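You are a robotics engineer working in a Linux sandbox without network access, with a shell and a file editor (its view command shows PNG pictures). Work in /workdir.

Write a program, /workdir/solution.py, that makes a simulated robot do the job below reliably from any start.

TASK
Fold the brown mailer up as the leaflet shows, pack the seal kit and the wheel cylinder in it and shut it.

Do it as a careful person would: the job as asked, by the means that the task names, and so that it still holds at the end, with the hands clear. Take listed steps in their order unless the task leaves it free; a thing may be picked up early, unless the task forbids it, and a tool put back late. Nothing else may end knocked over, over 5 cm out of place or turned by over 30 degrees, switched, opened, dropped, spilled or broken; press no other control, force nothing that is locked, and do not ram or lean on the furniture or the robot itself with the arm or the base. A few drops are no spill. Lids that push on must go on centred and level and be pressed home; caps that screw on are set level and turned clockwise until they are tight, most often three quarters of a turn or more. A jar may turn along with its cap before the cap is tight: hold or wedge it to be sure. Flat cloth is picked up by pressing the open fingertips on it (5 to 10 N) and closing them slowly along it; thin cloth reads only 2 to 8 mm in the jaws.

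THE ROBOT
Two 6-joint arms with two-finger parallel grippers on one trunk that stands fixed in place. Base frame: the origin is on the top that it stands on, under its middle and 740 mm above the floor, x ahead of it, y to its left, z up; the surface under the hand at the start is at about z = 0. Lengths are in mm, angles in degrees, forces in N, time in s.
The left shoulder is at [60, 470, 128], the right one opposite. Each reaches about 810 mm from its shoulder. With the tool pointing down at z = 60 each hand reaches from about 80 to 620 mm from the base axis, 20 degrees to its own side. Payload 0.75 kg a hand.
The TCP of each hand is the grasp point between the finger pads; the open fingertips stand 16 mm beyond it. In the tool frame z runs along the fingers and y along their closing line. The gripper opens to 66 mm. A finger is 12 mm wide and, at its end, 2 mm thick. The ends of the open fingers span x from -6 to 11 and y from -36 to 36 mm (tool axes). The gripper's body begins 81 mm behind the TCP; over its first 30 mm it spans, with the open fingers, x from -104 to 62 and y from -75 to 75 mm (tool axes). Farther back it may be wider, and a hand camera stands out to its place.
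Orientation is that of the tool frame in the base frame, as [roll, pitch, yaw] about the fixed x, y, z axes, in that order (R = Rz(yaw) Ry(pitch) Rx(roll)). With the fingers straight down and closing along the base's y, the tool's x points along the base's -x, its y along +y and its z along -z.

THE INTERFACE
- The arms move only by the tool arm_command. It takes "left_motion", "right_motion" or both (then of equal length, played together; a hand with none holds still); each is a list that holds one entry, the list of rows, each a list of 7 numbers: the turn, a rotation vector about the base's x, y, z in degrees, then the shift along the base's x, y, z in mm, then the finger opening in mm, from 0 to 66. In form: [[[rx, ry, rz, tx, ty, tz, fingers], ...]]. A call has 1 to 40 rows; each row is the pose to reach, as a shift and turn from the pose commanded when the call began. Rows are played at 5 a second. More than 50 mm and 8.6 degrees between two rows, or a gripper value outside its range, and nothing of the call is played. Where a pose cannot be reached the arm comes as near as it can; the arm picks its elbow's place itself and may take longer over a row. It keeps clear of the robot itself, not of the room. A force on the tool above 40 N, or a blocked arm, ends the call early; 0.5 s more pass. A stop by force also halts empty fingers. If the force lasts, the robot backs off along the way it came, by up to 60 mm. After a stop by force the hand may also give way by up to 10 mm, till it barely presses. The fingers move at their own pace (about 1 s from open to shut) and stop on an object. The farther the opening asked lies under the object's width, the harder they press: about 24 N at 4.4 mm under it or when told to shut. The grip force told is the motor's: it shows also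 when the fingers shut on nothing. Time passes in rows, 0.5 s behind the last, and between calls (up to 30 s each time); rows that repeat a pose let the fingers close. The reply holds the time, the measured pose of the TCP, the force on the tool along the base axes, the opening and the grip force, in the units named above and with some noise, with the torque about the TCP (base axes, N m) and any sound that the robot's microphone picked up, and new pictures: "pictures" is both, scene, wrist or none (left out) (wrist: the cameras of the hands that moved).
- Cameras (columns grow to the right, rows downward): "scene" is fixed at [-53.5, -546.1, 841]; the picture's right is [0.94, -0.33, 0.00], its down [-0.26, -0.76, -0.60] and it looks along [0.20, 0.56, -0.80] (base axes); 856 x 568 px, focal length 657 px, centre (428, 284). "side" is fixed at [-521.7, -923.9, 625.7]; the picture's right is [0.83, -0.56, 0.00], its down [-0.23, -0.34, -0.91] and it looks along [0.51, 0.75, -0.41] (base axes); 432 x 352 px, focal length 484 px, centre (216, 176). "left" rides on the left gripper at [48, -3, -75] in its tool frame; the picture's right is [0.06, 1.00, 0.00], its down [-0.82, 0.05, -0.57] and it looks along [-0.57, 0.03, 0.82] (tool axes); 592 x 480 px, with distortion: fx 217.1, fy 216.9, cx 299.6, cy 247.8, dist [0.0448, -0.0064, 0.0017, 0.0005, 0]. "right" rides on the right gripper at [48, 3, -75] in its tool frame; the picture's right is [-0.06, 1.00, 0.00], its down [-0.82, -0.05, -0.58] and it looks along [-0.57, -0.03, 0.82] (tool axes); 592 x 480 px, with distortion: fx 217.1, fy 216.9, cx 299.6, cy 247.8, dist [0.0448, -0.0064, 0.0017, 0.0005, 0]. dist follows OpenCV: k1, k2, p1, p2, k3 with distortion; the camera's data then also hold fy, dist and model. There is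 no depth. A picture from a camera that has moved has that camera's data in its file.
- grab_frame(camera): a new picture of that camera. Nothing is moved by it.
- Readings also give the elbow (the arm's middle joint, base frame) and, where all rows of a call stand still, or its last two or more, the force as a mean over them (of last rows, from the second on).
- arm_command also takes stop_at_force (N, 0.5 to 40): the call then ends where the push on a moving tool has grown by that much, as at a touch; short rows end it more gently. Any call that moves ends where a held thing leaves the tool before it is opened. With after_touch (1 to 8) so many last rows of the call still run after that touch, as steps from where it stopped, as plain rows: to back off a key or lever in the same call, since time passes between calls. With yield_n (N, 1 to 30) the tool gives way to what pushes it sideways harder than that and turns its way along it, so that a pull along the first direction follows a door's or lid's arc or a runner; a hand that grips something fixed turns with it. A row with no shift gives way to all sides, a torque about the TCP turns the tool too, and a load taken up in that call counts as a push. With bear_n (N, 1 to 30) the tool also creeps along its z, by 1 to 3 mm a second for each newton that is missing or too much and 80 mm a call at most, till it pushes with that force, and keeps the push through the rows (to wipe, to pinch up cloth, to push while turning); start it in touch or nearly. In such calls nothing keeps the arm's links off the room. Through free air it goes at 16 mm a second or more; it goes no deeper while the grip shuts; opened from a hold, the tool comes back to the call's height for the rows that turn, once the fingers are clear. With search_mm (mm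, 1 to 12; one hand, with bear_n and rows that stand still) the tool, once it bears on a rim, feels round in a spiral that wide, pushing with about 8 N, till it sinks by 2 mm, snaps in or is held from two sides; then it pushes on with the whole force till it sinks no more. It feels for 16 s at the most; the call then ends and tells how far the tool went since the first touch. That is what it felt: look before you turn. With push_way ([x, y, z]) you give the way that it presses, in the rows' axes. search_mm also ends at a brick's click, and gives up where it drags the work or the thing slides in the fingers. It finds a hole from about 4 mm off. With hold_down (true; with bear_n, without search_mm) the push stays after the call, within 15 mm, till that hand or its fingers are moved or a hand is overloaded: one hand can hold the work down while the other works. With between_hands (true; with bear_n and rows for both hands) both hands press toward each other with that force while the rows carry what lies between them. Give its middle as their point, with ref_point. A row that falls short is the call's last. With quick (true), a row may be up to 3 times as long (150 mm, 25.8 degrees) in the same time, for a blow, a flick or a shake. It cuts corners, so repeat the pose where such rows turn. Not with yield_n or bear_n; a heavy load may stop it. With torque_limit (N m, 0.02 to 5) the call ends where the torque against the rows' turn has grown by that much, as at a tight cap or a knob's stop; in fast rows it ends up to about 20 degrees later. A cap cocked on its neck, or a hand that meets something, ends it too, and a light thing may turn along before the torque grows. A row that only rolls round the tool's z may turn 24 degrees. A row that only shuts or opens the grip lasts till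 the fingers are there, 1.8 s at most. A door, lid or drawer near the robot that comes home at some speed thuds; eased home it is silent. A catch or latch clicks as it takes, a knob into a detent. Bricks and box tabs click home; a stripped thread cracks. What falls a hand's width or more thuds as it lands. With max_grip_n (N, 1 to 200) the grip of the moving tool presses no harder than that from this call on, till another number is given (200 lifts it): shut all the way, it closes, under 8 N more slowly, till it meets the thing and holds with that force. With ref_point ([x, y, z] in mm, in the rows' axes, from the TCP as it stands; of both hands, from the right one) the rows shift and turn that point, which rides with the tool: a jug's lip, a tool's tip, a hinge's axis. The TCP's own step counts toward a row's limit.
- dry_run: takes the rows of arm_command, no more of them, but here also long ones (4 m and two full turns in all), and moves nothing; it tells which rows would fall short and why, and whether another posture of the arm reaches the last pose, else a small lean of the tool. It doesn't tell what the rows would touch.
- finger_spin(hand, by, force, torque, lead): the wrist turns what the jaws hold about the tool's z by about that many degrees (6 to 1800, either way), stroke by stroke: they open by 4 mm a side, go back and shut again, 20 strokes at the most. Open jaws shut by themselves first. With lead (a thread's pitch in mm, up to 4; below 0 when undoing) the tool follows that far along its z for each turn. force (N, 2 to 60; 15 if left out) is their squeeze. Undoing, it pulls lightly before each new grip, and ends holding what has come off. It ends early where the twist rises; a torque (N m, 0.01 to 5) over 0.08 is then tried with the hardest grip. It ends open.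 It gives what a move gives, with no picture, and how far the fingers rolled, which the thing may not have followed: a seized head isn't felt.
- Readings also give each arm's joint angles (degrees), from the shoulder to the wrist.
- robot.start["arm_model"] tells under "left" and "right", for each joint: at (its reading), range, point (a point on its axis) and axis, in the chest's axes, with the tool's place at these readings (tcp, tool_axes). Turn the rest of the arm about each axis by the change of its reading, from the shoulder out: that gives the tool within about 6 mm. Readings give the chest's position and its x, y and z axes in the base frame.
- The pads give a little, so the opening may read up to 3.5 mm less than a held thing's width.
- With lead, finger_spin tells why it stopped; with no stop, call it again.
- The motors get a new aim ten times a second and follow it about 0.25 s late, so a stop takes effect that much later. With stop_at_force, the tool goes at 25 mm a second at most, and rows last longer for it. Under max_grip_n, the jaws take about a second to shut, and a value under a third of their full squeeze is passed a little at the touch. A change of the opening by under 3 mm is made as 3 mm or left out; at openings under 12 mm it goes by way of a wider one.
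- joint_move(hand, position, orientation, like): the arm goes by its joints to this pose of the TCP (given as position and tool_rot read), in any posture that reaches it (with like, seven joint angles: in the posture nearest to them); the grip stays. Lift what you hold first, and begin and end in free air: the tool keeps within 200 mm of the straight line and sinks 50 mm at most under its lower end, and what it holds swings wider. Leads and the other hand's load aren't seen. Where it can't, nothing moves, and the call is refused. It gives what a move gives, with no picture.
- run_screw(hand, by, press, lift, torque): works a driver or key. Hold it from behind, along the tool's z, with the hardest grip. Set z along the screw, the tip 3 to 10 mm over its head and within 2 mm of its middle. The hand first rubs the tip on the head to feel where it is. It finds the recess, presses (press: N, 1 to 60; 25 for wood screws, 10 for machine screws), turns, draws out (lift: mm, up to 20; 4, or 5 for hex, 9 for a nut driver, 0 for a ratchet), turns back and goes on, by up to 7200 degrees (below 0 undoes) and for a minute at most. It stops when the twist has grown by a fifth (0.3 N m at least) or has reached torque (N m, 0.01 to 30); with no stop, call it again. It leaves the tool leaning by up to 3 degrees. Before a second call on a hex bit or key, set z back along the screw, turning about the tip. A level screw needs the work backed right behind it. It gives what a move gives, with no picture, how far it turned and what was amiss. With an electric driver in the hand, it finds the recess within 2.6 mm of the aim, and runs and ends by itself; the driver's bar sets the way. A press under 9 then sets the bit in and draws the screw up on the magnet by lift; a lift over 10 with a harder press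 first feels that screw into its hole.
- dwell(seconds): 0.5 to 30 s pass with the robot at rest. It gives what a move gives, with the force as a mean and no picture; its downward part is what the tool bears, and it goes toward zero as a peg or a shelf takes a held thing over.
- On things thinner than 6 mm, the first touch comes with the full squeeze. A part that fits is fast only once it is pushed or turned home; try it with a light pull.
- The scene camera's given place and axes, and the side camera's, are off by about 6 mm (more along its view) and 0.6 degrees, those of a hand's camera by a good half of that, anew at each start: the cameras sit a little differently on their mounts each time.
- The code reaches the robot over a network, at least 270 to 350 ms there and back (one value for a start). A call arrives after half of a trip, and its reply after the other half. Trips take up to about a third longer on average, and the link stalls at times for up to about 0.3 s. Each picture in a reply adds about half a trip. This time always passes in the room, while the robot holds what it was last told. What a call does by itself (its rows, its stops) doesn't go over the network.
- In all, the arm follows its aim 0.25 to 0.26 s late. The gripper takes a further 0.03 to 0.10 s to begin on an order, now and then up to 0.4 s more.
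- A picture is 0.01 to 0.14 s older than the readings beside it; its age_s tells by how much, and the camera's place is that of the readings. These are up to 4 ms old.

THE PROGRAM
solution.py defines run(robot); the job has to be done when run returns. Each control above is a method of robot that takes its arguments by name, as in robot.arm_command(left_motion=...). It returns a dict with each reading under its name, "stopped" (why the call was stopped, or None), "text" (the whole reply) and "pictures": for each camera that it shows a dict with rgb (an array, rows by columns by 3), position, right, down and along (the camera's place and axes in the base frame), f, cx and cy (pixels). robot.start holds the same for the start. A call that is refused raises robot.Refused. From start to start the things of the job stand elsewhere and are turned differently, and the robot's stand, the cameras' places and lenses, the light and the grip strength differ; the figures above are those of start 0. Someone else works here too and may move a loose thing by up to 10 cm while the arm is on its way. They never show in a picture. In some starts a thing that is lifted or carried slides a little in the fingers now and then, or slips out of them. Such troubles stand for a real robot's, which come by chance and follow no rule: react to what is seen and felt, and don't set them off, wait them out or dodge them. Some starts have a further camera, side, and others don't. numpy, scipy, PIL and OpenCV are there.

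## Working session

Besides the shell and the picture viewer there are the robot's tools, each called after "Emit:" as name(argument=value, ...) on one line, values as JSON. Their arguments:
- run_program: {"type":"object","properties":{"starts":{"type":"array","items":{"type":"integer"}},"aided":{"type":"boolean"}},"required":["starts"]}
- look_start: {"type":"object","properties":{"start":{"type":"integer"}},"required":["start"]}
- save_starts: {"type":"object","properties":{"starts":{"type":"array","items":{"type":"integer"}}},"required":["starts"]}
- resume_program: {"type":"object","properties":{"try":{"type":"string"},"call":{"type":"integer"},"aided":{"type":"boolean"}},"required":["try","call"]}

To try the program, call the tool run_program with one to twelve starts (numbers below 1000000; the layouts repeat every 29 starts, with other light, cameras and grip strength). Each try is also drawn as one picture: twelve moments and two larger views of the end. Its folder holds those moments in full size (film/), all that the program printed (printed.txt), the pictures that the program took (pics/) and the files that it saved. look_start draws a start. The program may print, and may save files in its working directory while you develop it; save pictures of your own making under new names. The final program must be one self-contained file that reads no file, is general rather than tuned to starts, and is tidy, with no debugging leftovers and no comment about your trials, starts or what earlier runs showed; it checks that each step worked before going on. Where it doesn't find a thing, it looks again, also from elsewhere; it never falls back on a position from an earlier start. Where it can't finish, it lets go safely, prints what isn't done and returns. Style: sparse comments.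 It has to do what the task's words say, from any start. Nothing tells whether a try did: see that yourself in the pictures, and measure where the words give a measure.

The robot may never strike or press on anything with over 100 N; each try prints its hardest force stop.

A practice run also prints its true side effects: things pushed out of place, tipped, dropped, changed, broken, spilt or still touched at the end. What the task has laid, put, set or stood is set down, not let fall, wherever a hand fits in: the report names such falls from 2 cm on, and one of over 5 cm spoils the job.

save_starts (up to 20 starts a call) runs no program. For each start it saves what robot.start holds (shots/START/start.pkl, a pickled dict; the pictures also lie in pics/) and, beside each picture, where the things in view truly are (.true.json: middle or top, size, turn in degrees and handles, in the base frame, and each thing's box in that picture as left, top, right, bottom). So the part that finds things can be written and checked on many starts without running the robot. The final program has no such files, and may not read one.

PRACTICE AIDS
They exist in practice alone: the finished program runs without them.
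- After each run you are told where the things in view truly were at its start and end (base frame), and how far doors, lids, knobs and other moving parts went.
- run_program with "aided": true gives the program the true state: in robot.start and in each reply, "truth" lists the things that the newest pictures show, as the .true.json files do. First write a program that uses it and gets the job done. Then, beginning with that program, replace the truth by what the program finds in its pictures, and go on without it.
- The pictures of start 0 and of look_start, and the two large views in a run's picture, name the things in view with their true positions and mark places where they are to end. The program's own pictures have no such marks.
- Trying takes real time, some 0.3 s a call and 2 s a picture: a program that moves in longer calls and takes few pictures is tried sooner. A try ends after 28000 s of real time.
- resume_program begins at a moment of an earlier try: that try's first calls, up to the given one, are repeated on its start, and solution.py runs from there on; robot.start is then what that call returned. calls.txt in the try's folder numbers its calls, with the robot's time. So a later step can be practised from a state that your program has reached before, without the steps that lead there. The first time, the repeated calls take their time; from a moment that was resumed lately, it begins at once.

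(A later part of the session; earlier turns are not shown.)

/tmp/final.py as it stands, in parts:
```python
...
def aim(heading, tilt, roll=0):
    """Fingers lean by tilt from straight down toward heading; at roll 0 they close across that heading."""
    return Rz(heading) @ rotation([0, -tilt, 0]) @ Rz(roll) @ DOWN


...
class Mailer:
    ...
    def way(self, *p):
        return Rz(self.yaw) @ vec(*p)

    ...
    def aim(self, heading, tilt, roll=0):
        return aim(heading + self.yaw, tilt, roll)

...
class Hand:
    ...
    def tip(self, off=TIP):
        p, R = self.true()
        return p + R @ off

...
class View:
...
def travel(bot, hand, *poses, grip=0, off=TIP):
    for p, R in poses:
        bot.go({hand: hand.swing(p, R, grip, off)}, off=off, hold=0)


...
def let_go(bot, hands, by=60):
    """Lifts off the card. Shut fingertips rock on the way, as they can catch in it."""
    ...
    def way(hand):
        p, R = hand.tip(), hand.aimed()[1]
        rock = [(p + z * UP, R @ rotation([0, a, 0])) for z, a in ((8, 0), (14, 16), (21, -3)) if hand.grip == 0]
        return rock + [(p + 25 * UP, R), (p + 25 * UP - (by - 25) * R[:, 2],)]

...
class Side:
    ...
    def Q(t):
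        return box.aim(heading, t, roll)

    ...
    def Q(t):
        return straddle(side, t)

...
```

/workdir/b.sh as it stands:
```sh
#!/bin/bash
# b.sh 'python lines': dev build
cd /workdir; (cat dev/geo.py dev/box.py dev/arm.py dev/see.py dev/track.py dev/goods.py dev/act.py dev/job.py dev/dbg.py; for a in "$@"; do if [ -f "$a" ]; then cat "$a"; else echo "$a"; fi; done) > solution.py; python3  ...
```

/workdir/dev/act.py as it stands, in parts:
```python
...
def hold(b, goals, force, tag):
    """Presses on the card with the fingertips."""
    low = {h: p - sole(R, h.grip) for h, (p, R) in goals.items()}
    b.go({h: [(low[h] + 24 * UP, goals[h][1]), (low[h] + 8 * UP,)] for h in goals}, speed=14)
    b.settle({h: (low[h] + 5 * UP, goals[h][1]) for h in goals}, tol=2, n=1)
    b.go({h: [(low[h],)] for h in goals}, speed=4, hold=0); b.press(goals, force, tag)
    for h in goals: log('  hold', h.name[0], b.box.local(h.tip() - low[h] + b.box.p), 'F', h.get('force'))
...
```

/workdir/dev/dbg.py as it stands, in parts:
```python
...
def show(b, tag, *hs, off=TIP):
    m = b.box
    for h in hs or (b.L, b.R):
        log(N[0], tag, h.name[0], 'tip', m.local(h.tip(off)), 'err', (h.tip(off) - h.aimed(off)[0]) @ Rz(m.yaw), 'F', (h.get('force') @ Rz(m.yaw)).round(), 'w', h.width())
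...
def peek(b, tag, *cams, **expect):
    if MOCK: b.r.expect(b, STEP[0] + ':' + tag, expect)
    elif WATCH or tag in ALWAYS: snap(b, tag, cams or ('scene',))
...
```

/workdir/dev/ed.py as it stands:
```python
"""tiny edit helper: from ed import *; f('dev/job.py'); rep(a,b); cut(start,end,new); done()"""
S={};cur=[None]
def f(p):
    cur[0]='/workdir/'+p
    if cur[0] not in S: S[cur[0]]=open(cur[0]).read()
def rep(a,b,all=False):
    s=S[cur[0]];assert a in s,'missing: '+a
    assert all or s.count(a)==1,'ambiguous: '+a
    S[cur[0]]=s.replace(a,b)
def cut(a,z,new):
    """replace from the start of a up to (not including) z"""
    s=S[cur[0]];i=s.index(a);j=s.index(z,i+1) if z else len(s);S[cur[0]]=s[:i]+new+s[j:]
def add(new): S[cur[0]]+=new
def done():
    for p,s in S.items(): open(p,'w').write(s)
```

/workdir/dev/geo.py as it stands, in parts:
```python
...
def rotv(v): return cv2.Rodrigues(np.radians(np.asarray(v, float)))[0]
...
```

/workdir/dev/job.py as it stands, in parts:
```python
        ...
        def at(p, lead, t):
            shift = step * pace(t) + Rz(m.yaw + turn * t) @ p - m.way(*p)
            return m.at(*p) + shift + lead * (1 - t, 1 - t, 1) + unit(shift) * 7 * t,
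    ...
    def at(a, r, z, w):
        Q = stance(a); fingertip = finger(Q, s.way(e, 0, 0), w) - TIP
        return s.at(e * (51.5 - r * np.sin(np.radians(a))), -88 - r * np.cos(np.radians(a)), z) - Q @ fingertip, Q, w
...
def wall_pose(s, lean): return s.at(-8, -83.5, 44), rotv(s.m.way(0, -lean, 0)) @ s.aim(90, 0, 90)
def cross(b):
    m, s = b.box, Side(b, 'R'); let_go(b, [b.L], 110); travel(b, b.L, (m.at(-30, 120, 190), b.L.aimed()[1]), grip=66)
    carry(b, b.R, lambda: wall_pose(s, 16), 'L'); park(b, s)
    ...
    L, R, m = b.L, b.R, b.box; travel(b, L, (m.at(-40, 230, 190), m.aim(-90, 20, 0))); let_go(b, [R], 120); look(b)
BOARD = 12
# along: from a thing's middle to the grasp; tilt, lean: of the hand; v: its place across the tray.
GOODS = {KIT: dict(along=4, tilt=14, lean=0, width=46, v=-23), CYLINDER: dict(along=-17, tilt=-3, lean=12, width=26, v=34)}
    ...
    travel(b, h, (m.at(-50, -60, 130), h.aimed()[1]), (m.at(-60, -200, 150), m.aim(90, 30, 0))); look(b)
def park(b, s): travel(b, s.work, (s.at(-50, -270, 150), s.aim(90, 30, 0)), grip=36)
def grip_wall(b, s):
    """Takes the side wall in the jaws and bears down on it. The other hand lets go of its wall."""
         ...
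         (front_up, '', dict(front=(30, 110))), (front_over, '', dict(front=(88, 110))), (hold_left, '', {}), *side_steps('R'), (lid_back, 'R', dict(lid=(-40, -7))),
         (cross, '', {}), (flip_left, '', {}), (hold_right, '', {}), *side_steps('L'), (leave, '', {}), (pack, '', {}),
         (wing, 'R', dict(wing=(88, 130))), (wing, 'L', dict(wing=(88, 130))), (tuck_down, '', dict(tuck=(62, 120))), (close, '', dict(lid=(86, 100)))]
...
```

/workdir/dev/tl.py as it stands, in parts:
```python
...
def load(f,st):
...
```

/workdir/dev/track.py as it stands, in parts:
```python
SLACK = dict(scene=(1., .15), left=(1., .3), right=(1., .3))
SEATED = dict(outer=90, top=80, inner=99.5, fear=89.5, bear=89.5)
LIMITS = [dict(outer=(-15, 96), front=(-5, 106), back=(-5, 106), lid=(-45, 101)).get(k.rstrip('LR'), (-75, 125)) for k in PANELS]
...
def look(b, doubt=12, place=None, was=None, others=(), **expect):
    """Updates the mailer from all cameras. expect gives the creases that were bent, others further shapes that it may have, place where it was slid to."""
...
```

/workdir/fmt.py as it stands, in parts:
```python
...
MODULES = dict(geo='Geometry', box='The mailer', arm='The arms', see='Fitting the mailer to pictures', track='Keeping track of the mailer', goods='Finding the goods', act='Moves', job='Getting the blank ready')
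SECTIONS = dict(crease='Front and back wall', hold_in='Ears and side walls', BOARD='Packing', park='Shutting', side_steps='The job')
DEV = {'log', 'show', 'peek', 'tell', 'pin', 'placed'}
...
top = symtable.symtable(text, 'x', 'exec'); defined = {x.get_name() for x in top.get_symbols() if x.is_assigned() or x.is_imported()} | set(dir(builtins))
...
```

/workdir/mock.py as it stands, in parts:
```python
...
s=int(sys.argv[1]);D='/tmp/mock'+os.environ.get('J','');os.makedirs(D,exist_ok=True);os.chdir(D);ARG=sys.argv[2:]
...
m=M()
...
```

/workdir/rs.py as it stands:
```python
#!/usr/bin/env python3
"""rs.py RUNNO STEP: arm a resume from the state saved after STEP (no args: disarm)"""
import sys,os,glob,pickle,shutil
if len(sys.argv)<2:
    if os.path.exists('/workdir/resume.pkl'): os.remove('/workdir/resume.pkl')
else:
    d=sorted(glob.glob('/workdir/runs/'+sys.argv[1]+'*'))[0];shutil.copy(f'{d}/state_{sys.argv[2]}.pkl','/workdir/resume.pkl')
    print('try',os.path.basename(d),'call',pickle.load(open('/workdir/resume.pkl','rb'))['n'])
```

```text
truly, at the start (base frame, mm): brown mailer middle [110.0, 201.0, 2.0], turned -124.0 degrees; seal kit middle [138.0, -207.0, 20.0], turned -108.0 degrees; brown mailer inside top [114.0, 198.0, 3.0], turned -124.0 degrees; wheel cylinder middle [47.0, -177.0, 25.0], turned -108.0 degrees; brown mailer tuck flap middle [313.0, 63.0, 2.0], turned to -0.0 degrees (shut 90.0, open 0.0); brown mailer right lid wing middle [191.0, 24.0, 2.0], turned to 0.0 degrees (shut 90.0, open 0.0); brown mailer lid middle [248.0, 107.0, 2.0], turned to -0.0 degrees (shut 90.0, open 0.0); brown mailer back wall middle [180.0, 153.0, 2.0], turned to -0.0 degrees (shut 90.0, open 0.0); brown mailer right back ear middle [118.0, 65.0, 2.0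], turned to 0.0 degrees (shut 90.0, open 0.0); brown mailer left lid wing middle [304.0, 191.0, 2.0], turned to 0.0 degrees (shut 90.0, open 0.0); brown mailer left back ear middle [239.0, 244.0, 2.0], turned to 0.0 degrees (shut 90.0, open 0.0); brown mailer right outer wall middle [43.0, 100.0, 2.0], turned to -0.0 degrees (shut 90.0, open 0.0); box leaflet middle [599.0, 78.0, 133.0], turned -97.0 degrees; brown mailer left inner wall middle [218.0, 360.0, 2.0], turned to -0.0 degrees (shut 90.0, open 0.0); brown mailer left wall top middle [198.0, 331.0, 2.0], turned to -0.0 degrees (shut 90.0, open 0.0); brown mailer left outer wall middle [178.0, 301.0, 2.0], turned to -0.0 degrees (shut 90.0, open 0.0)
truly, at the end (base frame, mm): brown mailer middle [270.0, 64.0, 2.0], turned -89.0 degrees; seal kit middle [273.0, 41.0, 11.0], turned 1.0 degrees; brown mailer inside top [274.0, 64.0, 3.0], turned -89.0 degrees; wheel cylinder middle [275.0, 94.0, 16.0], turned 1.0 degrees; brown mailer left wall top middle [269.0, 149.0, 67.0], turned to 82.0 degrees (shut 90.0, open 0.0); brown mailer lid middle [270.0, 64.0, 64.0], turned to 91.5 degrees (shut 90.0, open 0.0); brown mailer left lid wing middle [270.0, 139.0, 41.0], turned to 94.4 degrees (shut 90.0, open 0.0); goods board middle [95.0, -192.0, 6.0], turned -108.0 degrees; brown mailer left inner wall middle [269.0, 145.0, 36.0], turned to 97.3 degrees (shut 90.0, open 0.0); brown mailer left front ear middle [239.0, 148.0, 33.0], turned to 89.5 degrees (shut 90.0, open 0.0); brown mailer left outer wall middle [269.0, 152.0, 34.0], turned to 89.6 degrees (shut 90.0, open 0.0); brown mailer front wall middle [218.0, 63.0, 34.0], turned to 89.2 degrees (shut 90.0, open 0.0); brown mailer tuck flap middle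 [221.0, 63.0, 33.0], turned to 88.1 degrees (shut 90.0, open 0.0); brown mailer right wall top middle [272.0, -22.0, 67.0], turned to 82.5 degrees (shut 90.0, open 0.0); brown mailer left back ear middle [297.0, 149.0, 32.0], turned to 89.5 degrees (shut 90.0, open 0.0); brown mailer back wall middle [321.0, 65.0, 34.0], turned to 91.2 degrees (shut 90.0, open 0.0)
truly, parts that move: brown mailer tuck flap turns from 90 (shut) to 0 (open) degrees: -0 at the start, -0 to 132.8 on the way, 88.1 at the end; brown mailer right lid wing turns from 90 (shut) to 0 (open) degrees: 0 at the start, -12.8 to 172 on the way, 94.4 at the end; brown mailer lid turns from 90 (shut) to 0 (open) degrees: -0 at the start, -31.6 to 91.5 on the way, 91.5 at the end; brown mailer back wall turns from 90 (shut) to 0 (open) degrees: -0 at the start, -0.4 to 163.1 on the way, 91.2 at the end; brown mailer right back ear turns from 90 (shut) to 0 (open) degrees: 0 at the start, -77.3 to 162.1 on the way, 89.5 at the end; brown mailer left lid wing turns from 90 (shut) to 0 (open) degrees: 0 at the start, -0.9 to 172 on the way, 94.4 at the end; brown mailer left back ear turns from 90 (shut) to 0 (open) degrees: 0 at the start, -77.3 to 166.7 on the way, 89.5 at the end; brown mailer right outer wall turns from 90 (shut) to 0 (open) degrees: -0 at the start, -0.1 to 90.4 on the way, 89.6 at the end

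start 299: the program ran to its end; ended at 1267 s after 780 calls; force stops 0; side effects: none; picture: runs/095_start299/film.png
truly, at the start (base frame, mm): brown mailer middle [158.0, 263.0, 2.0], turned -98.0 degrees; seal kit middle [113.0, -164.0, 20.0], turned 24.0 degrees; brown mailer inside top [162.0, 262.0, 3.0], turned -98.0 degrees; wheel cylinder middle [152.0, -252.0, 25.0], turned 24.0 degrees; brown mailer right lid wing middle [308.0, 139.0, 2.0], turned to 0.0 degrees (shut 90.0, open 0.0); brown mailer right back ear middle [224.0, 144.0, 2.0], turned to 0.0 degrees (shut 90.0, open 0.0); brown mailer left lid wing middle [337.0, 339.0, 2.0], turned to 0.0 degrees (shut 90.0, open 0.0); brown mailer left back ear middle [255.0, 357.0, 2.0], turned to 0.0 degrees (shut 90.0, open 0.0); brown mailer right inner wall middle [131.0, 73.0, 2.0], turned to -0.0 degrees (shut 90.0, open 0.0); brown mailer left inner wall middle [186.0, 453.0, 2.0], turned to -0.0 degrees (shut 90.0, open 0.0); brown mailer right wall top middle [136.0, 107.0, 2.0], turned to -0.0 degrees (shut 90.0, open 0.0); brown mailer left wall top middle [181.0, 418.0, 2.0], turned to -0.0 degrees (shut 90.0, open 0.0); brown mailer left outer wall middle [175.0, 382.0, 2.0], turned to -0.0 degrees (shut 90.0, open 0.0); brown mailer right outer wall middle [141.0, 143.0, 2.0], turned to -0.0 degrees (shut 90.0, open 0.0); brown mailer lid middle [323.0, 239.0, 2.0], turned to -0.0 degrees (shut 90.0, open 0.0); brown mailer back wall middle [241.0, 251.0, 2.0], turned to -0.0 degrees (shut 90.0, open 0.0)
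truly, at the end (base frame, mm): brown mailer middle [277.0, 64.0, 2.0], turned -90.0 degrees; seal kit middle [279.0, 40.0, 11.0], turned -179.0 degrees; brown mailer inside top [281.0, 64.0, 3.0], turned -90.0 degrees; wheel cylinder middle [283.0, 105.0, 16.0], turned 179.0 degrees; brown mailer left wall top middle [278.0, 149.0, 67.0], turned to 81.6 degrees (shut 90.0, open 0.0); goods board middle [132.0, -205.0, 6.0], turned 24.0 degrees; brown mailer lid middle [277.0, 64.0, 64.0], turned to 91.5 degrees (shut 90.0, open 0.0); brown mailer left lid wing middle [279.0, 139.0, 40.0], turned to 94.1 degrees (shut 90.0, open 0.0); brown mailer left inner wall middle [278.0, 145.0, 36.0], turned to 97.7 degrees (shut 90.0, open 0.0); brown mailer left front ear middle [248.0, 149.0, 33.0], turned to 89.5 degrees (shut 90.0, open 0.0); brown mailer front wall middle [225.0, 64.0, 34.0], turned to 89.2 degrees (shut 90.0, open 0.0); brown mailer tuck flap middle [228.0, 64.0, 33.0], turned to 88.1 degrees (shut 90.0, open 0.0); brown mailer left outer wall middle [278.0, 152.0, 34.0], turned to 89.6 degrees (shut 90.0, open 0.0); brown mailer right wall top middle [276.0, -21.0, 67.0], turned to 81.3 degrees (shut 90.0, open 0.0); brown mailer left back ear middle [306.0, 149.0, 32.0], turned to 89.5 degrees (shut 90.0, open 0.0); blue shorts middle [345.0, -374.0, 33.0], its own corners (two of the hem, then the upper outer ends) [[337.0, -426.0, 1.0], [454.0, -421.0, 1.0], [468.0, -313.0, 3.0], [319.0, -286.0, 3.0]], the middle of its top edge [424.0, -358.0, 1.0], 18% lying open
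truly, parts that move: brown mailer right lid wing turns from 90 (shut) to 0 (open) degrees: 0 at the start, -14.2 to 172 on the way, 94.2 at the end; brown mailer right back ear turns from 90 (shut) to 0 (open) degrees: 0 at the start, -76.7 to 166.1 on the way, 89.5 at the end; brown mailer left lid wing turns from 90 (shut) to 0 (open) degrees: 0 at the start, -0.5 to 172 on the way, 94.1 at the end; brown mailer left back ear turns from 90 (shut) to 0 (open) degrees: 0 at the start, -76.7 to 164.3 on the way, 89.5 at the end; brown mailer right inner wall turns from 90 (shut) to 0 (open) degrees: -0 at the start, -0 to 109 on the way, 98 at the end; brown mailer left inner wall turns from 90 (shut) to 0 (open) degrees: -0 at the start, -0.5 to 110.5 on the way, 97.7 at the end; brown mailer right wall top turns from 90 (shut) to 0 (open) degrees: -0 at the start, -1.2 to 98.3 on the way, 81.3 at the end; brown mailer left wall top turns from 90 (shut) to 0 (open) degrees: -0 at the start, -0.7 to 99.4 on the way, 81.6 at the end

start 300: the program ran to its end; ended at 1307 s after 813 calls; force stops 0; side effects: none; picture: runs/095_start300/film.png
truly, at the start (base frame, mm): brown mailer middle [161.0, 155.0, 2.0], turned -122.0 degrees; seal kit middle [102.0, -274.0, 20.0], turned -140.0 degrees; brown mailer inside top [164.0, 153.0, 3.0], turned -122.0 degrees; wheel cylinder middle [41.0, -200.0, 25.0], turned -140.0 degrees; brown mailer lid middle [302.0, 67.0, 2.0], turned to -0.0 degrees (shut 90.0, open 0.0); brown mailer left lid wing middle [355.0, 153.0, 2.0], turned to 0.0 degrees (shut 90.0, open 0.0); brown mailer tuck flap middle [369.0, 26.0, 2.0], turned to -0.0 degrees (shut 90.0, open 0.0); brown mailer back wall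 middle [232.0, 111.0, 2.0], turned to -0.0 degrees (shut 90.0, open 0.0); brown mailer left back ear middle [288.0, 203.0, 2.0], turned to 0.0 degrees (shut 90.0, open 0.0); box leaflet middle [553.0, 152.0, 133.0], turned -77.0 degrees; brown mailer right lid wing middle [249.0, -18.0, 2.0], turned to 0.0 degrees (shut 90.0, open 0.0); brown mailer right back ear middle [174.0, 20.0, 2.0], turned to 0.0 degrees (shut 90.0, open 0.0); blue shorts middle [346.0, -374.0, 33.0], its own corners (two of the hem, then the upper outer ends) [[337.0, -426.0, 1.0], [454.0, -421.0, 1.0], [468.0, -313.0, 3.0], [319.0, -286.0, 3.0]], the middle of its top edge [424.0, -357.0, 1.0], 18% lying open; brown mailer left outer wall middle [225.0, 258.0, 2.0], turned to -0.0 degrees (shut 90.0, open 0.0); brown mailer left wall top middle [243.0, 289.0, 2.0], turned to -0.0 degrees (shut 90.0, open 0.0); brown mailer left inner wall middle [262.0, 318.0, 2.0], turned to -0.0 degrees (shut 90.0, open 0.0)
truly, at the end (base frame, mm): brown mailer middle [280.0, 59.0, 2.0], turned -91.0 degrees; seal kit middle [280.0, 35.0, 11.0], turned -2.0 degrees; brown mailer inside top [284.0, 58.0, 3.0], turned -91.0 degrees; brown mailer left wall top middle [282.0, 144.0, 67.0], turned to 78.4 degrees (shut 90.0, open 0.0); brown mailer lid middle [281.0, 59.0, 64.0], turned to 91.5 degrees (shut 90.0, open 0.0); brown mailer left lid wing middle [284.0, 134.0, 40.0], turned to 93.8 degrees (shut 90.0, open 0.0); brown mailer left front ear middle [253.0, 144.0, 33.0], turned to 89.5 degrees (shut 90.0, open 0.0); brown mailer left inner wall middle [282.0, 140.0, 36.0], turned to 100.8 degrees (shut 90.0, open 0.0); brown mailer left outer wall middle [282.0, 147.0, 34.0], turned to 89.7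 degrees (shut 90.0, open 0.0); brown mailer front wall middle [228.0, 60.0, 34.0], turned to 89.2 degrees (shut 90.0, open 0.0); brown mailer tuck flap middle [231.0, 60.0, 33.0], turned to 88.1 degrees (shut 90.0, open 0.0); brown mailer right wall top middle [279.0, -27.0, 67.0], turned to 84.4 degrees (shut 90.0, open 0.0); brown mailer left back ear middle [310.0, 143.0, 32.0], turned to 89.5 degrees (shut 90.0, open 0.0); goods board middle [73.0, -239.0, 6.0], turned -140.0 degrees; blue shorts middle [346.0, -374.0, 33.0], its own corners (two of the hem, then the upper outer ends) [[337.0, -426.0, 1.0], [454.0, -421.0, 1.0], [468.0, -313.0, 3.0], [319.0, -286.0, 3.0]], the middle of its top edge [424.0, -357.0, 1.0], 18% lying open; brown mailer right outer wall middle [278.0, -30.0, 34.0], turned to 89.6 degrees (shut 90.0, open 0.0)
truly, parts that move: brown mailer lid turns from 90 (shut) to 0 (open) degrees: -0 at the start, -31.6 to 91.5 on the way, 91.5 at the end; brown mailer left lid wing turns from 90 (shut) to 0 (open) degrees: 0 at the start, -0.8 to 172 on the way, 93.8 at the end; brown mailer tuck flap turns from 90 (shut) to 0 (open) degrees: -0 at the start, -0 to 127.9 on the way, 88.1 at the end; brown mailer back wall turns from 90 (shut) to 0 (open) degrees: -0 at the start, -0.1 to 163.2 on the way, 91.2 at the end; brown mailer left back ear turns from 90 (shut) to 0 (open) degrees: 0 at the start, -77.6 to 160.6 on the way, 89.5 at the end; brown mailer right lid wing turns from 90 (shut) to 0 (open) degrees: 0 at the start, -11.9 to 172 on the way, 94.8 at the end; brown mailer right back ear turns from 90 (shut) to 0 (open) degrees: 0 at the start, -77.6 to 163.4 on the way, 89.5 at the end; brown mailer left outer wall turns from 90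 (shut) to 0 (open) degrees: -0 at the start, -0.1 to 90.4 on the way, 89.7 at the end

start 301: the program ran to its end; ended at 1200 s after 767 calls; force stops 0; side effects: none; picture: runs/095_start301/film.png
truly, at the start (base frame, mm): brown mailer middle [93.0, 199.0, 2.0], turned -61.0 degrees; seal kit middle [152.0, -196.0, 20.0], turned -101.0 degrees; brown mailer inside top [96.0, 201.0, 3.0], turned -61.0 degrees; wheel cylinder middle [58.0, -178.0, 25.0], turned -101.0 degrees; brown mailer right inner wall middle [186.0, 32.0, 2.0], turned to -0.0 degrees (shut 90.0, open 0.0); brown mailer right wall top middle [169.0, 62.0, 2.0], turned to -0.0 degrees (shut 90.0, open 0.0); brown mailer right outer wall middle [151.0, 94.0, 2.0], turned to -0.0 degrees (shut 90.0, open 0.0); brown mailer right back ear middle [217.0, 145.0, 2.0], turned to 0.0 degrees (shut 90.0, open 0.0); brown mailer right lid wing middle [287.0, 192.0, 2.0], turned to 0.0 degrees (shut 90.0, open 0.0); brown mailer tuck flap middle [307.0, 318.0, 2.0], turned to -0.0 degrees (shut 90.0, open 0.0); brown mailer right front ear middle [73.0, 65.0, 2.0], turned to -0.0 degrees (shut 90.0, open 0.0); box leaflet middle [493.0, 187.0, 133.0], turned -108.0 degrees; goods board middle [108.0, -187.0, 6.0], turned -101.0 degrees; brown mailer left lid wing middle [189.0, 368.0, 2.0], turned to 0.0 degrees (shut 90.0, open 0.0); brown mailer lid middle [238.0, 280.0, 2.0], turned to -0.0 degrees (shut 90.0, open 0.0); brown mailer back wall middle [166.0, 240.0, 2.0], turned to -0.0 degrees (shut 90.0, open 0.0)
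truly, at the end (base frame, mm): brown mailer middle [270.0, 58.0, 2.0], turned -93.0 degrees; seal kit middle [272.0, 35.0, 11.0], turned -2.0 degrees; brown mailer inside top [274.0, 58.0, 3.0], turned -93.0 degrees; wheel cylinder middle [277.0, 88.0, 16.0], turned -1.0 degrees; brown mailer left wall top middle [273.0, 143.0, 67.0], turned to 82.0 degrees (shut 90.0, open 0.0); brown mailer lid middle [270.0, 58.0, 64.0], turned to 91.5 degrees (shut 90.0, open 0.0); goods board middle [108.0, -187.0, 6.0], turned -101.0 degrees; brown mailer left lid wing middle [275.0, 133.0, 41.0], turned to 94.4 degrees (shut 90.0, open 0.0); brown mailer left inner wall middle [273.0, 139.0, 36.0], turned to 97.3 degrees (shut 90.0, open 0.0); brown mailer left front ear middle [244.0, 144.0, 33.0], turned to 89.5 degrees (shut 90.0, open 0.0); brown mailer left outer wall middle [274.0, 146.0, 34.0], turned to 89.6 degrees (shut 90.0, open 0.0); blue shorts middle [295.0, -374.0, 33.0], its own corners (two of the hem, then the upper outer ends) [[287.0, -426.0, 1.0], [404.0, -421.0, 1.0], [418.0, -313.0, 3.0], [269.0, -286.0, 3.0]], the middle of its top edge [374.0, -358.0, 1.0], 18% lying open; brown mailer front wall middle [218.0, 60.0, 34.0], turned to 89.2 degrees (shut 90.0, open 0.0); brown mailer right wall top middle [266.0, -27.0, 67.0], turned to 83.4 degrees (shut 90.0, open 0.0); brown mailer tuck flap middle [221.0, 60.0, 33.0], turned to 88.1 degrees (shut 90.0, open 0.0); brown mailer left back ear middle [302.0, 142.0, 32.0], turned to 89.5 degrees (shut 90.0, open 0.0)
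truly, parts that move: brown mailer right inner wall turns from 90 (shut) to 0 (open) degrees: -0 at the start, -0 to 109.3 on the way, 95.9 at the end; brown mailer right wall top turns from 90 (shut) to 0 (open) degrees: -0 at the start, -0.6 to 98.6 on the way, 83.4 at the end; brown mailer right outer wall turns from 90 (shut) to 0 (open) degrees: -0 at the start, -0.2 to 90.4 on the way, 89.6 at the end; brown mailer right back ear turns from 90 (shut) to 0 (open) degrees: 0 at the start, -76.1 to 160.4 on the way, 89.5 at the end; brown mailer right lid wing turns from 90 (shut) to 0 (open) degrees: 0 at the start, -13.4 to 172 on the way, 93.9 at the end; brown mailer tuck flap turns from 90 (shut) to 0 (open) degrees: -0 at the start, -0 to 137 on the way, 88.1 at the end; brown mailer right front ear turns from 90 (shut) to 0 (open) degrees: -0 at the start, -77 to 157.9 on the way, 89.4 at the end; brown mailer left lid wing turns from 90 (shut) to 0 (open) degrees: 0 at the start, -0.9 to 172 on the way, 94.4 at the end
```

```bash
cd /workdir; cp solution.py dev/old/final_095.py; cat runs/095*/printed.txt; d=runs/095_start300; ls $d $d/film; ls $d/pics | wc -l; ls $d/pics | grep png | tail -50 | tr '\n' ' '
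```

```text
runs/095_start300:
calls.txt
film
film.png
pics
printed.txt
solution.py

runs/095_start300/film:
00_0s.png
01_105s.png
02_277s.png
03_369s.png
04_563s.png
05_691s.png
06_796s.png
07_946s.png
08_1117s.png
09_1182s.png
10_1246s.png
11_1307s.png
468
613_left.png 614_right.png 617_right.png 620_right.png 623_right.png 625_right.png 643_scene.png 644_left.png 645_right.png 649_right.png 667_right.png 670_right.png 672_right.png 694_scene.png 695_left.png 696_right.png 700_right.png 716_scene.png 717_left.png 718_right.png 721_scene.png 722_left.png 723_right.png 729_scene.png 730_left.png 731_right.png 750_scene.png 751_left.png 752_right.png 759_scene.png 760_left.png 761_right.png 767_scene.png 768_left.png 769_right.png 788_scene.png 789_left.png 790_right.png 793_scene.png 794_left.png 795_right.png 807_scene.png 808_left.png 809_right.png 816_scene.png 817_left.png 818_right.png 839_scene.png 840_left.png 841_right.png 
```

View /workdir/runs/095_start300/film.png

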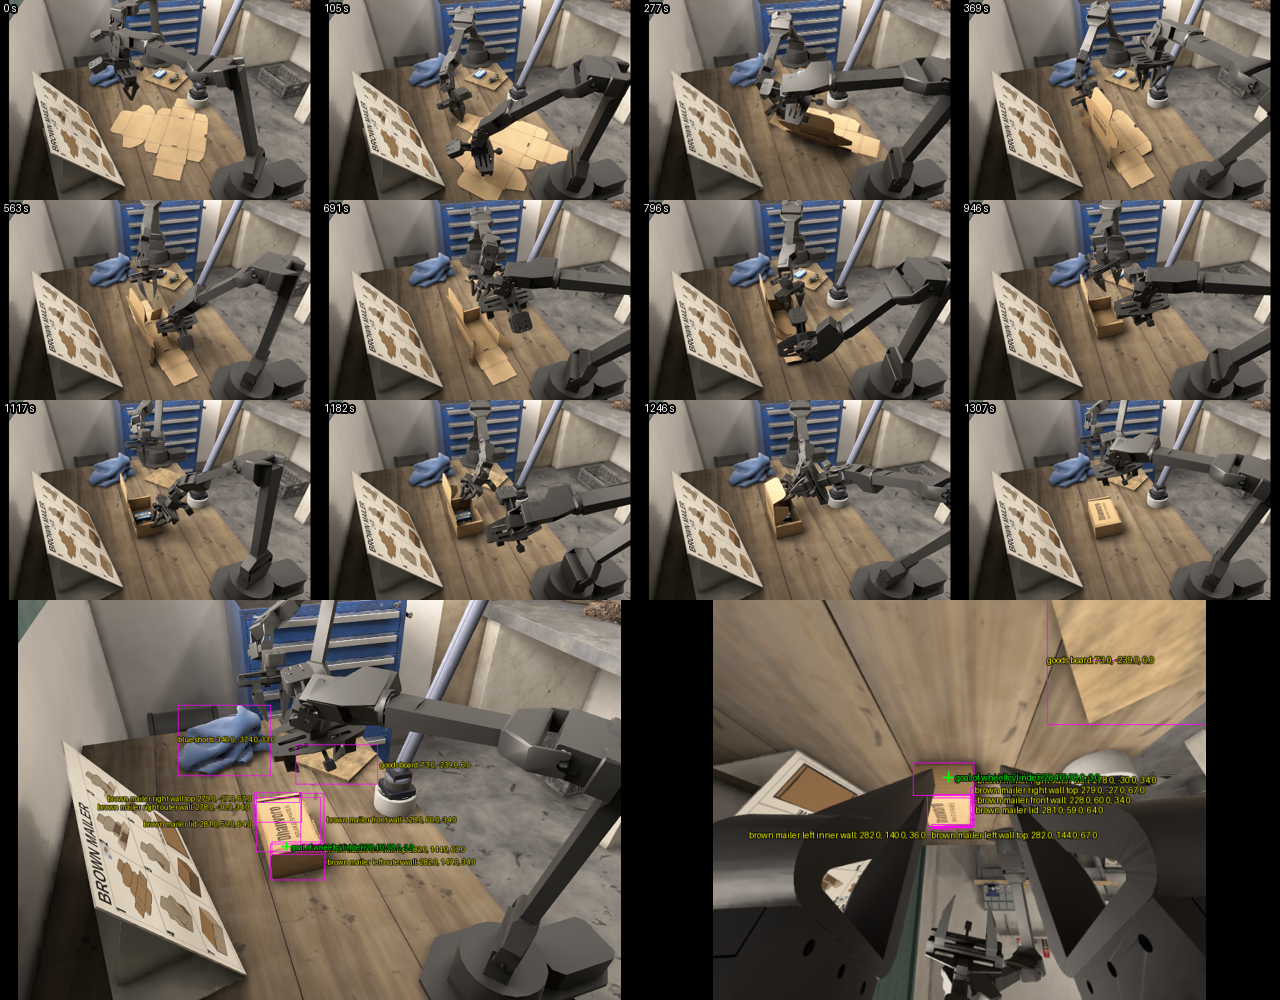

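```bash
cd /workdir/runs/095_start300/pics; python3 -c "
import cv2,numpy as np
ims=[cv2.resize(cv2.imread(f),(400,324)) for f in ('700_right.png','722_left.png','760_left.png','789_left.png','794_left.png','817_left.png')]
cv2.imwrite('/tmp/v.png',np.vstack([np.hstack(ims[:3]),np.hstack(ims[3:])]))"
```

```text
(no output)
```

View /tmp/v.png

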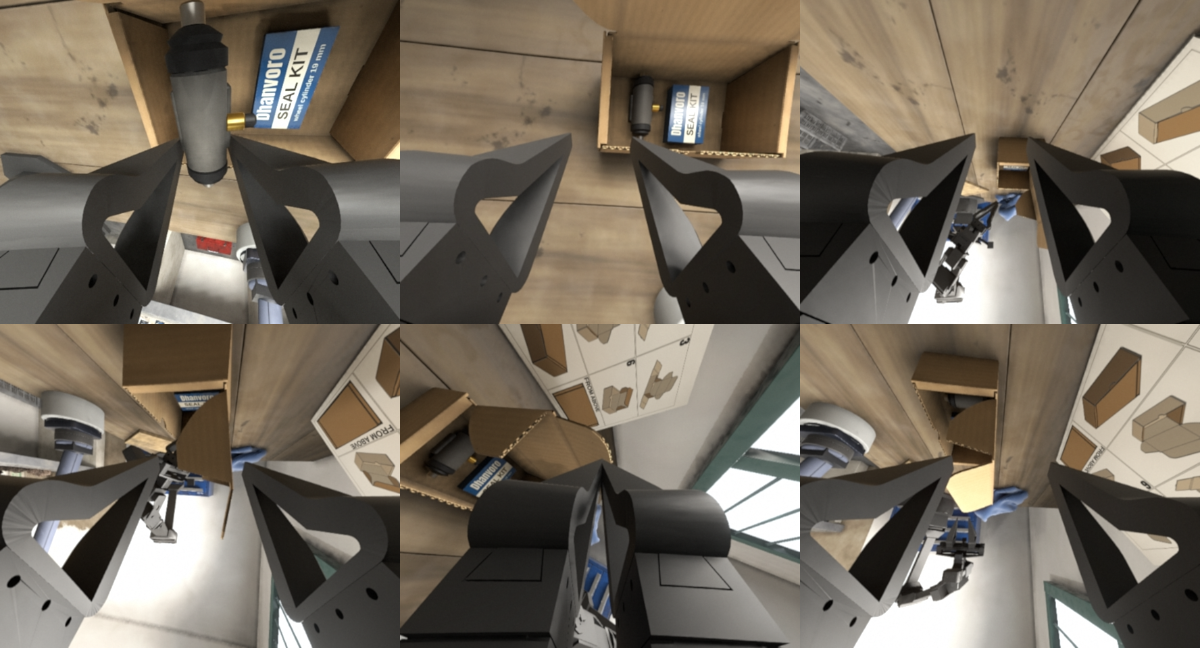

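```bash
cd /workdir; ls -d runs/06[6-9]* runs/07[0-2]*; grep -E "top|click" runs/066*/log.txt | tail -12 | cut -c1-260; echo; cat dev/tab.py; grep -E "topR|click" runs/091_start72/log.txt | sed -n 1,14p | cut -c1-220
```

```text
runs/066_start0
runs/067_start0
runs/068_start0
runs/069_start0
runs/070_start0
runs/071_start0
runs/072_start0
312 off t 514.3 ([315.0, 138.0, 2.0], -1.0, 0) front=90 back=91 lid=-6 tuck=15 fearL=-32 fearR=90 bearR=90 wingR=-3 outerR=90 topR=76 innerR=103
316 >> heard: click
318 p6 t 525.9 ([315.0, 138.0, 2.0], -1.0, 0) front=90 back=91 lid=-9 tuck=16 fearL=-32 fearR=90 bearR=90 wingR=-3 outerR=90 topR=93 innerR=86
320 p12 t 528.9 ([315.0, 138.0, 2.0], -1.0, 0) front=90 back=91 lid=-9 tuck=16 fearL=-32 fearR=90 bearR=90 wingR=-3 outerR=90 topR=94 innerR=86
322 p18 t 531.8 ([315.0, 138.0, 2.0], -1.0, 0) front=90 back=91 lid=-9 fearL=-32 fearR=90 bearR=90 wingR=-3 outerR=90 topR=95 innerR=85
324 p24 t 534.8 ([315.0, 138.0, 2.0], -1.0, 0) front=90 back=91 lid=-9 fearL=-32 fearR=89 bearR=90 wingR=-3 outerR=90 topR=95 innerR=85
329 off t 538.0 ([313.0, 132.0, 2.0], -1.0, 0) front=90 back=91 lid=-9 tuck=16 fearL=-32 bearL=-35 fearR=90 bearR=90 wingR=-3 outerR=90 topR=95 innerR=85

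import pickle,glob,sys,numpy as np
S=np.sin;C=np.cos
for pat in sys.argv[1:]:
  for f in sorted(glob.glob('/workdir/runs/'+pat+'.pkl')):
    if 'state' in f: continue
    r,l=pickle.load(open(f,'rb'));T={t['name']:t.get('now') for t in r['truth']}
    for s in('right','left'):
        a=[T.get('brown mailer %s %s'%(s,k)) for k in('outer wall','wall top','inner wall')]
        if None in a or a[2]<45: continue
        c=np.radians(np.cumsum(a));L=np.array([65,6.8,65.4]);print(f[14:17],f[25:-4],a,'tab v %.2f z %.2f'%(88.2+L@C(c),1.5+L@S(c)),'w',l[s+'_gripper_width'])
225 look t 378.4 ([275.0, 162.0, 2.0], 7.0, 0) front=38 back=89 tuck=15 bearR=-37 topR=2 innerR=13
249 look t 414.7 ([287.0, 158.0, 2.0], 3.0, 0) front=93 back=89 tuck=15 fearL=-37 fearR=-37 bearR=-37 topR=2 innerR=13
381 look t 623.7 ([248.0, 150.0, 2.0], 8.0, 0) front=88 back=86 fearL=-37 bearL=-37 fearR=89 bearR=87 outerR=76 topR=8 innerR=27
393 >> heard: click
400 look t 653.8 ([247.0, 149.0, 2.0], 7.0, 0) front=88 back=88 tuck=15 fearL=-37 fearR=89 bearR=89 outerR=90 topR=81 innerR=98
406 look t 664.0 ([247.0, 149.0, 2.0], 7.0, 0) front=89 back=88 fearL=-37 bearL=-37 fearR=89 bearR=89 wingR=-2 outerR=90 topR=81 innerR=98
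413 look t 672.9 ([246.0, 151.0, 2.0], 7.0, 0) front=89 back=88 lid=-13 tuck=15 fearL=-37 fearR=89 bearR=89 outerR=90 topR=81 innerR=98
424 look t 689.9 ([262.0, 58.0, 2.0], 0.0, 0) front=89 back=88 lid=-13 tuck=15 fearL=-37 fearR=89 bearR=89 outerR=90 topR=81 innerR=98
430 look t 707.2 ([262.0, 58.0, 2.0], 0.0, 0) front=89 back=88 lid=-13 fearL=-37 bearL=-37 topR=81
444 look t 735.7 ([267.0, 50.0, 2.0], -1.0, 0) front=89 back=88 lid=-13 fearL=-37 bearL=-37 innerL=13 topR=81
450 look t 750.3 ([267.0, 50.0, 2.0], -1.0, 0) front=89 back=88 lid=-13 tuck=15 innerL=13 fearR=89 bearR=89 outerR=90 topR=81 innerR=98
457 look t 759.2 ([269.0, 54.0, 2.0], -2.0, 0) front=89 back=89 lid=-13 fearL=-37 innerL=13 fearR=89 bearR=89 outerR=90 topR=81 innerR=98
472 look t 779.4 ([269.0, 55.0, 2.0], -2.0, 0) front=89 fearL=-37 bearL=46 innerL=13 fearR=89 bearR=89 outerR=90 topR=81 innerR=98
488 look t 803.9 ([269.0, 56.0, 2.0], -2.0, 0) front=89 fearL=-37 bearL=85 innerL=13 fearR=89 bearR=90 outerR=90 topR=81 innerR=98
```

```bash
cd /workdir/dev; python3 - <<'EOF'
from ed import *
f('dev/job.py')
rep("def park(b, s): travel(b, s.work, (s.at(-50, -270, 150), s.aim(90, 30, 0)), grip=36)\n","")
rep("def cross(b):","def park(b, s): travel(b, s.work, (s.at(-50, -270, 150), s.aim(90, 30, 0)), grip=36)\ndef cross(b):")
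rep("BOARD = 12\n",'''def press_wall(b, s):
    """Presses on top of a side wall, with the fingertips across it, which drives its tab all the way home."""
    h = s.work; Q = rotv(s.m.way(0, -20, 0)) @ s.aim(90, -3, 0); top = lambda: s.at(-4, -78, 68.5)
    travel(b, h, (top() - 70 * Q[:, 2], Q)); look(b); hold(b, {h: (top(), Q)}, 10, 'top'); landed = abs(h.tip()[2] - 68) < 7; show(b, 'pressed', h); peek(b, 'pressed', 'scene', h.name)
    let_go(b, [h]); travel(b, h, (s.at(-40, -230, 190), s.aim(90, 20, 0)))
    if not landed: raise Blocked
BOARD = 12
''')
rep("(leave, '', {}), (pack","(leave, '', {}), (press_wall, 'R', {}), (press_wall, 'L', {}), (pack")
done()
f('dev/track.py')
rep("top=80, inner=99.5","top=85, inner=94.5")
done()
EOF
cd ..; sed -i "s/park='Shutting'/grip_wall='Shutting'/" fmt.py; ./b.sh "STOP='pack'"; ./mock.py 6 2>&1 | grep -E "leave|press_wall|pack|FAIL|mock ok" | cut -c1-260; grep -A8 "UNREACH" /tmp/mock/log.txt | grep -B1 -A3 press_wall | head; awk '/^==/{s=$2} /UNREACH/{print s,$0}' /tmp/mock/log.txt | cut -c1-120 | tail -5
```

```text
leave:look 
press_wallR:look rway:6(block/tuck)
press_wallR:pressed 
press_wallL:look 
press_wallL:pressed 
pack:sight 
pack:sight 
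pack:sight 
pack:sunk 
pack:lifted 
pack:look 
pack:sunk 
pack:down 
pack:goods 
pack:sight 
pack:sight 
pack:sight 
pack:sunk 
pack:lifted 
pack:look 
pack:sunk rbox:7(cam/lid)
pack:down rbox:7(cam/lid)
pack:goods 
pack:look 
pack:end 
mock ok
```

```bash
cd /workdir/dev; python3 - <<'EOF'
from ed import *
f('dev/job.py')
rep("travel(b, h, (top() - 70 * Q[:, 2], Q)); look(b); hold(b, {h: (top(), Q)}","travel(b, h, (s.at(-60, -160, 160), Q), (top() - 70 * Q[:, 2], Q)); look(b); hold(b, {h: (top(), Q)}")
done()
EOF
cd ..; ./b.sh "STOP='press_wallL'"; Q=1 ./mock.py 6 2>&1 | grep -E "leave|press_wall|FAIL|mock ok" | cut -c1-260; awk '/^==/{s=$2} /UNREACH/{print s,$0}' /tmp/mock/log.txt | cut -c1-120 | tail -5
./rs.py 091_start72 leave; python3 - <<'EOF'
import pickle
st=pickle.load(open('resume.pkl','rb')); st['bot']['packed']={}; pickle.dump(st,open('resume.pkl','wb'))
EOF
./b.sh "ALWAYS += ('pressed',)"
```

```text
leave:look [ 17.  75. -59.] [ 11.  77. 126.] 
press_wallR:look [ 17.  75. -59.] [-20.  82.  -9.] 
press_wallR:pressed [ 17.  75. -59.] [-21.  70.  -8.] 
press_wallL:look [-21.  71.  -9.] [ 13.  67. -39.] 
press_wallL:pressed [-23.  59.  -8.] [ 13.  67. -39.] 
press_wallL:end [ 17.  75. -59.] [ 13.  67. -39.] 
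mock ok
try 091_start72 call 554
```

Emit:
resume_program(try="091_start72", call=554, aided=true)

```text
start 72: the program ran to its end; ended at 1315 s after 262 calls; force stops 0; side effects: none; picture: runs/096_start72/film.png
truly, at the start (base frame, mm): brown mailer middle [87.0, 187.0, 2.0], turned -98.0 degrees; seal kit middle [151.0, -272.0, 20.0], turned -100.0 degrees; brown mailer inside top [91.0, 186.0, 3.0], turned -98.0 degrees; wheel cylinder middle [56.0, -255.0, 25.0], turned -100.0 degrees; box leaflet middle [535.0, 238.0, 133.0], turned -77.0 degrees; brown mailer tuck flap middle [329.0, 151.0, 2.0], turned to -0.0 degrees (shut 90.0, open 0.0); brown mailer lid middle [251.0, 162.0, 2.0], turned to -0.0 degrees (shut 90.0, open 0.0); brown mailer left lid wing middle [266.0, 262.0, 2.0], turned to 0.0 degrees (shut 90.0, open 0.0); brown mailer right lid wing middle [236.0, 62.0, 2.0], turned to 0.0 degrees (shut 90.0, open 0.0); brown mailer back wall middle [170.0, 174.0, 2.0], turned to -0.0 degrees (shut 90.0, open 0.0); brown mailer left back ear middle [184.0, 281.0, 2.0], turned to 0.0 degrees (shut 90.0, open 0.0); brown mailer right back ear middle [153.0, 68.0, 2.0], turned to 0.0 degrees (shut 90.0, open 0.0); blue shorts middle [346.0, -374.0, 33.0], its own corners (two of the hem, then the upper outer ends) [[337.0, -426.0, 1.0], [454.0, -421.0, 1.0], [468.0, -313.0, 3.0], [319.0, -286.0, 3.0]], the middle of its top edge [424.0, -357.0, 1.0], 18% lying open; brown mailer right inner wall middle [59.0, -3.0, 2.0], turned to -0.0 degrees (shut 90.0, open 0.0); goods board middle [106.0, -264.0, 6.0], turned -100.0 degrees; brown mailer right wall top middle [64.0, 31.0, 2.0], turned to -0.0 degrees (shut 90.0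, open 0.0)
truly, at the end (base frame, mm): brown mailer middle [270.0, 57.0, 2.0], turned -90.0 degrees; seal kit middle [273.0, 34.0, 11.0], turned -1.0 degrees; brown mailer inside top [274.0, 57.0, 3.0], turned -90.0 degrees; wheel cylinder middle [273.0, 87.0, 16.0], turned 1.0 degrees; brown mailer left wall top middle [271.0, 142.0, 67.0], turned to 90.6 degrees (shut 90.0, open 0.0); brown mailer lid middle [271.0, 57.0, 64.0], turned to 91.5 degrees (shut 90.0, open 0.0); goods board middle [106.0, -264.0, 6.0], turned -100.0 degrees; brown mailer left lid wing middle [272.0, 132.0, 41.0], turned to 94.3 degrees (shut 90.0, open 0.0); brown mailer left inner wall middle [271.0, 138.0, 35.0], turned to 88.7 degrees (shut 90.0, open 0.0); brown mailer left outer wall middle [271.0, 146.0, 34.0], turned to 89.6 degrees (shut 90.0, open 0.0); brown mailer front wall middle [218.0, 57.0, 34.0], turned to 89.2 degrees (shut 90.0, open 0.0); brown mailer tuck flap middle [221.0, 57.0, 33.0], turned to 88.1 degrees (shut 90.0, open 0.0); brown mailer right wall top middle [270.0, -28.0, 66.0], turned to 91.6 degrees (shut 90.0, open 0.0); blue shorts middle [346.0, -374.0, 33.0], its own corners (two of the hem, then the upper outer ends) [[337.0, -426.0, 1.0], [454.0, -421.0, 1.0], [468.0, -313.0, 3.0], [319.0, -286.0, 3.0]], the middle of its top edge [424.0, -357.0, 1.0], 18% lying open; brown mailer back wall middle [321.0, 57.0, 34.0], turned to 91.2 degrees (shut 90.0, open 0.0); brown mailer right outer wall middle [270.0, -31.0, 34.0], turned to 89.6 degrees (shut 90.0, open 0.0)
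truly, parts that move: brown mailer tuck flap turns from 90 (shut) to 0 (open) degrees: -0 at the start, -0 to 133.7 on the way, 88.1 at the end; brown mailer lid turns from 90 (shut) to 0 (open) degrees: -0 at the start, -13.8 to 91.5 on the way, 91.5 at the end; brown mailer left lid wing turns from 90 (shut) to 0 (open) degrees: 0 at the start, -1.1 to 172 on the way, 94.3 at the end; brown mailer right lid wing turns from 90 (shut) to 0 (open) degrees: 0 at the start, -1.2 to 172 on the way, 94 at the end; brown mailer back wall turns from 90 (shut) to 0 (open) degrees: -0 at the start, -0 to 91.2 on the way, 91.2 at the end; brown mailer left back ear turns from 90 (shut) to 0 (open) degrees: 0 at the start, 0 to 89.5 on the way, 89.4 at the end; brown mailer right back ear turns from 90 (shut) to 0 (open) degrees: 0 at the start, 0 to 89.5 on the way, 89.4 at the end; brown mailer right inner wall turns from 90 (shut) to 0 (open) degrees: -0 at the start, -0 to 97.9 on the way, 87.7 at the end
```

```bash
cd /workdir; ./rs.py; sed -n '/== press_wallR/,/== pack/p' runs/096*/log.txt | cut -c1-200; grep -E "NOT MET|BLOCKED|WRONG|>>" runs/096*/log.txt | cut -c1-150
```

```text
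== press_wallR
  seen 0.90 1
559 look t 924.5 ([268.0, 57.0, 2.0], 0.0, 0) front=89 back=89 lid=-12 tuck=15 topL=81 innerL=99 fearR=90 outerR=90 topR=81 innerR=98
  fine [ 1.3  1.5 -0.1]
  hold r [ 0.9  1.  -2.2] F [ 0.3  6.3 12.3]
563 pressed r tip [ -2.  -79.9  67.4] err [ 0.9  1.  -2.2] F [ 0.  6. 12.] w 0.0
565 pressed t 933.6 ([268.0, 57.0, 2.0], 0.0, 0) front=89 back=89 lid=-12 tuck=15 outerL=90 topL=81 innerL=99 fearR=90 outerR=90 topR=92 innerR=87
== press_wallL
  seen 0.90 1
573 look t 944.9 ([268.0, 57.0, 2.0], 0.0, 0) front=89 back=89 lid=-12 tuck=15 fearL=90 outerL=90 topL=81 innerL=99 fearR=89 topR=92 innerR=87
  fine [ 1.6  1.1 -0. ]
  hold l [ 0.3 -1.4 -2. ] F [-1.6 -1.8 14.4]
576 pressed l tip [-2.7 79.4 67.5] err [ 0.3 -1.4 -2. ] F [-2. -2. 14.] w 0.0
578 pressed t 952.9 ([269.0, 57.0, 2.0], 0.0, 0) front=89 back=89 lid=-12 tuck=15 fearL=90 outerL=90 topL=92 innerL=88 outerR=90 topR=92 innerR=87
== pack
  WRONG [1.6 0.2 0.4] front=93/89
  WRONG [2.6 1.4 0.2] front=94/89
```

```bash
cd /workdir; ls resume.pkl 2>&1; ./fmt.py && python3 dev/eq.py solution.py 0 2 5 7; sed -n '/^def press_wall/,/^BOARD/p' solution.py
```

```text
ls: cannot access 'resume.pkl': No such file or directory
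2647 lines, longest 120
0 522 73761a09 
2 650 14ac6011 Stopped at pack. Not done: packing the wheel cylinder, shutting the lid
5 806 838eb7c6 
7 573 b2f223f3 
def press_wall(bot, side):
    """Presses on top of a side wall, with the fingertips across it, which drives its tab all the way home."""
    hand = side.work
    Q = rotation(side.box.way(0, -20, 0)) @ side.aim(90, -3, 0)

    def top():
        return side.at(-4, -78, 68.5)

    travel(bot, hand, (side.at(-60, -160, 160), Q), (top() - 70 * Q[:, 2], Q))
    look(bot)
    hold_down(bot, {hand: (top(), Q)}, 10, 'top')
    landed = abs(hand.tip()[2] - 68) < 7
    let_go(bot, [hand])
    travel(bot, hand, (side.at(-40, -230, 190), side.aim(90, 20, 0)))
    if not landed:
        raise Blocked


# ---- Packing ----

BOARD_HEIGHT = 12
```

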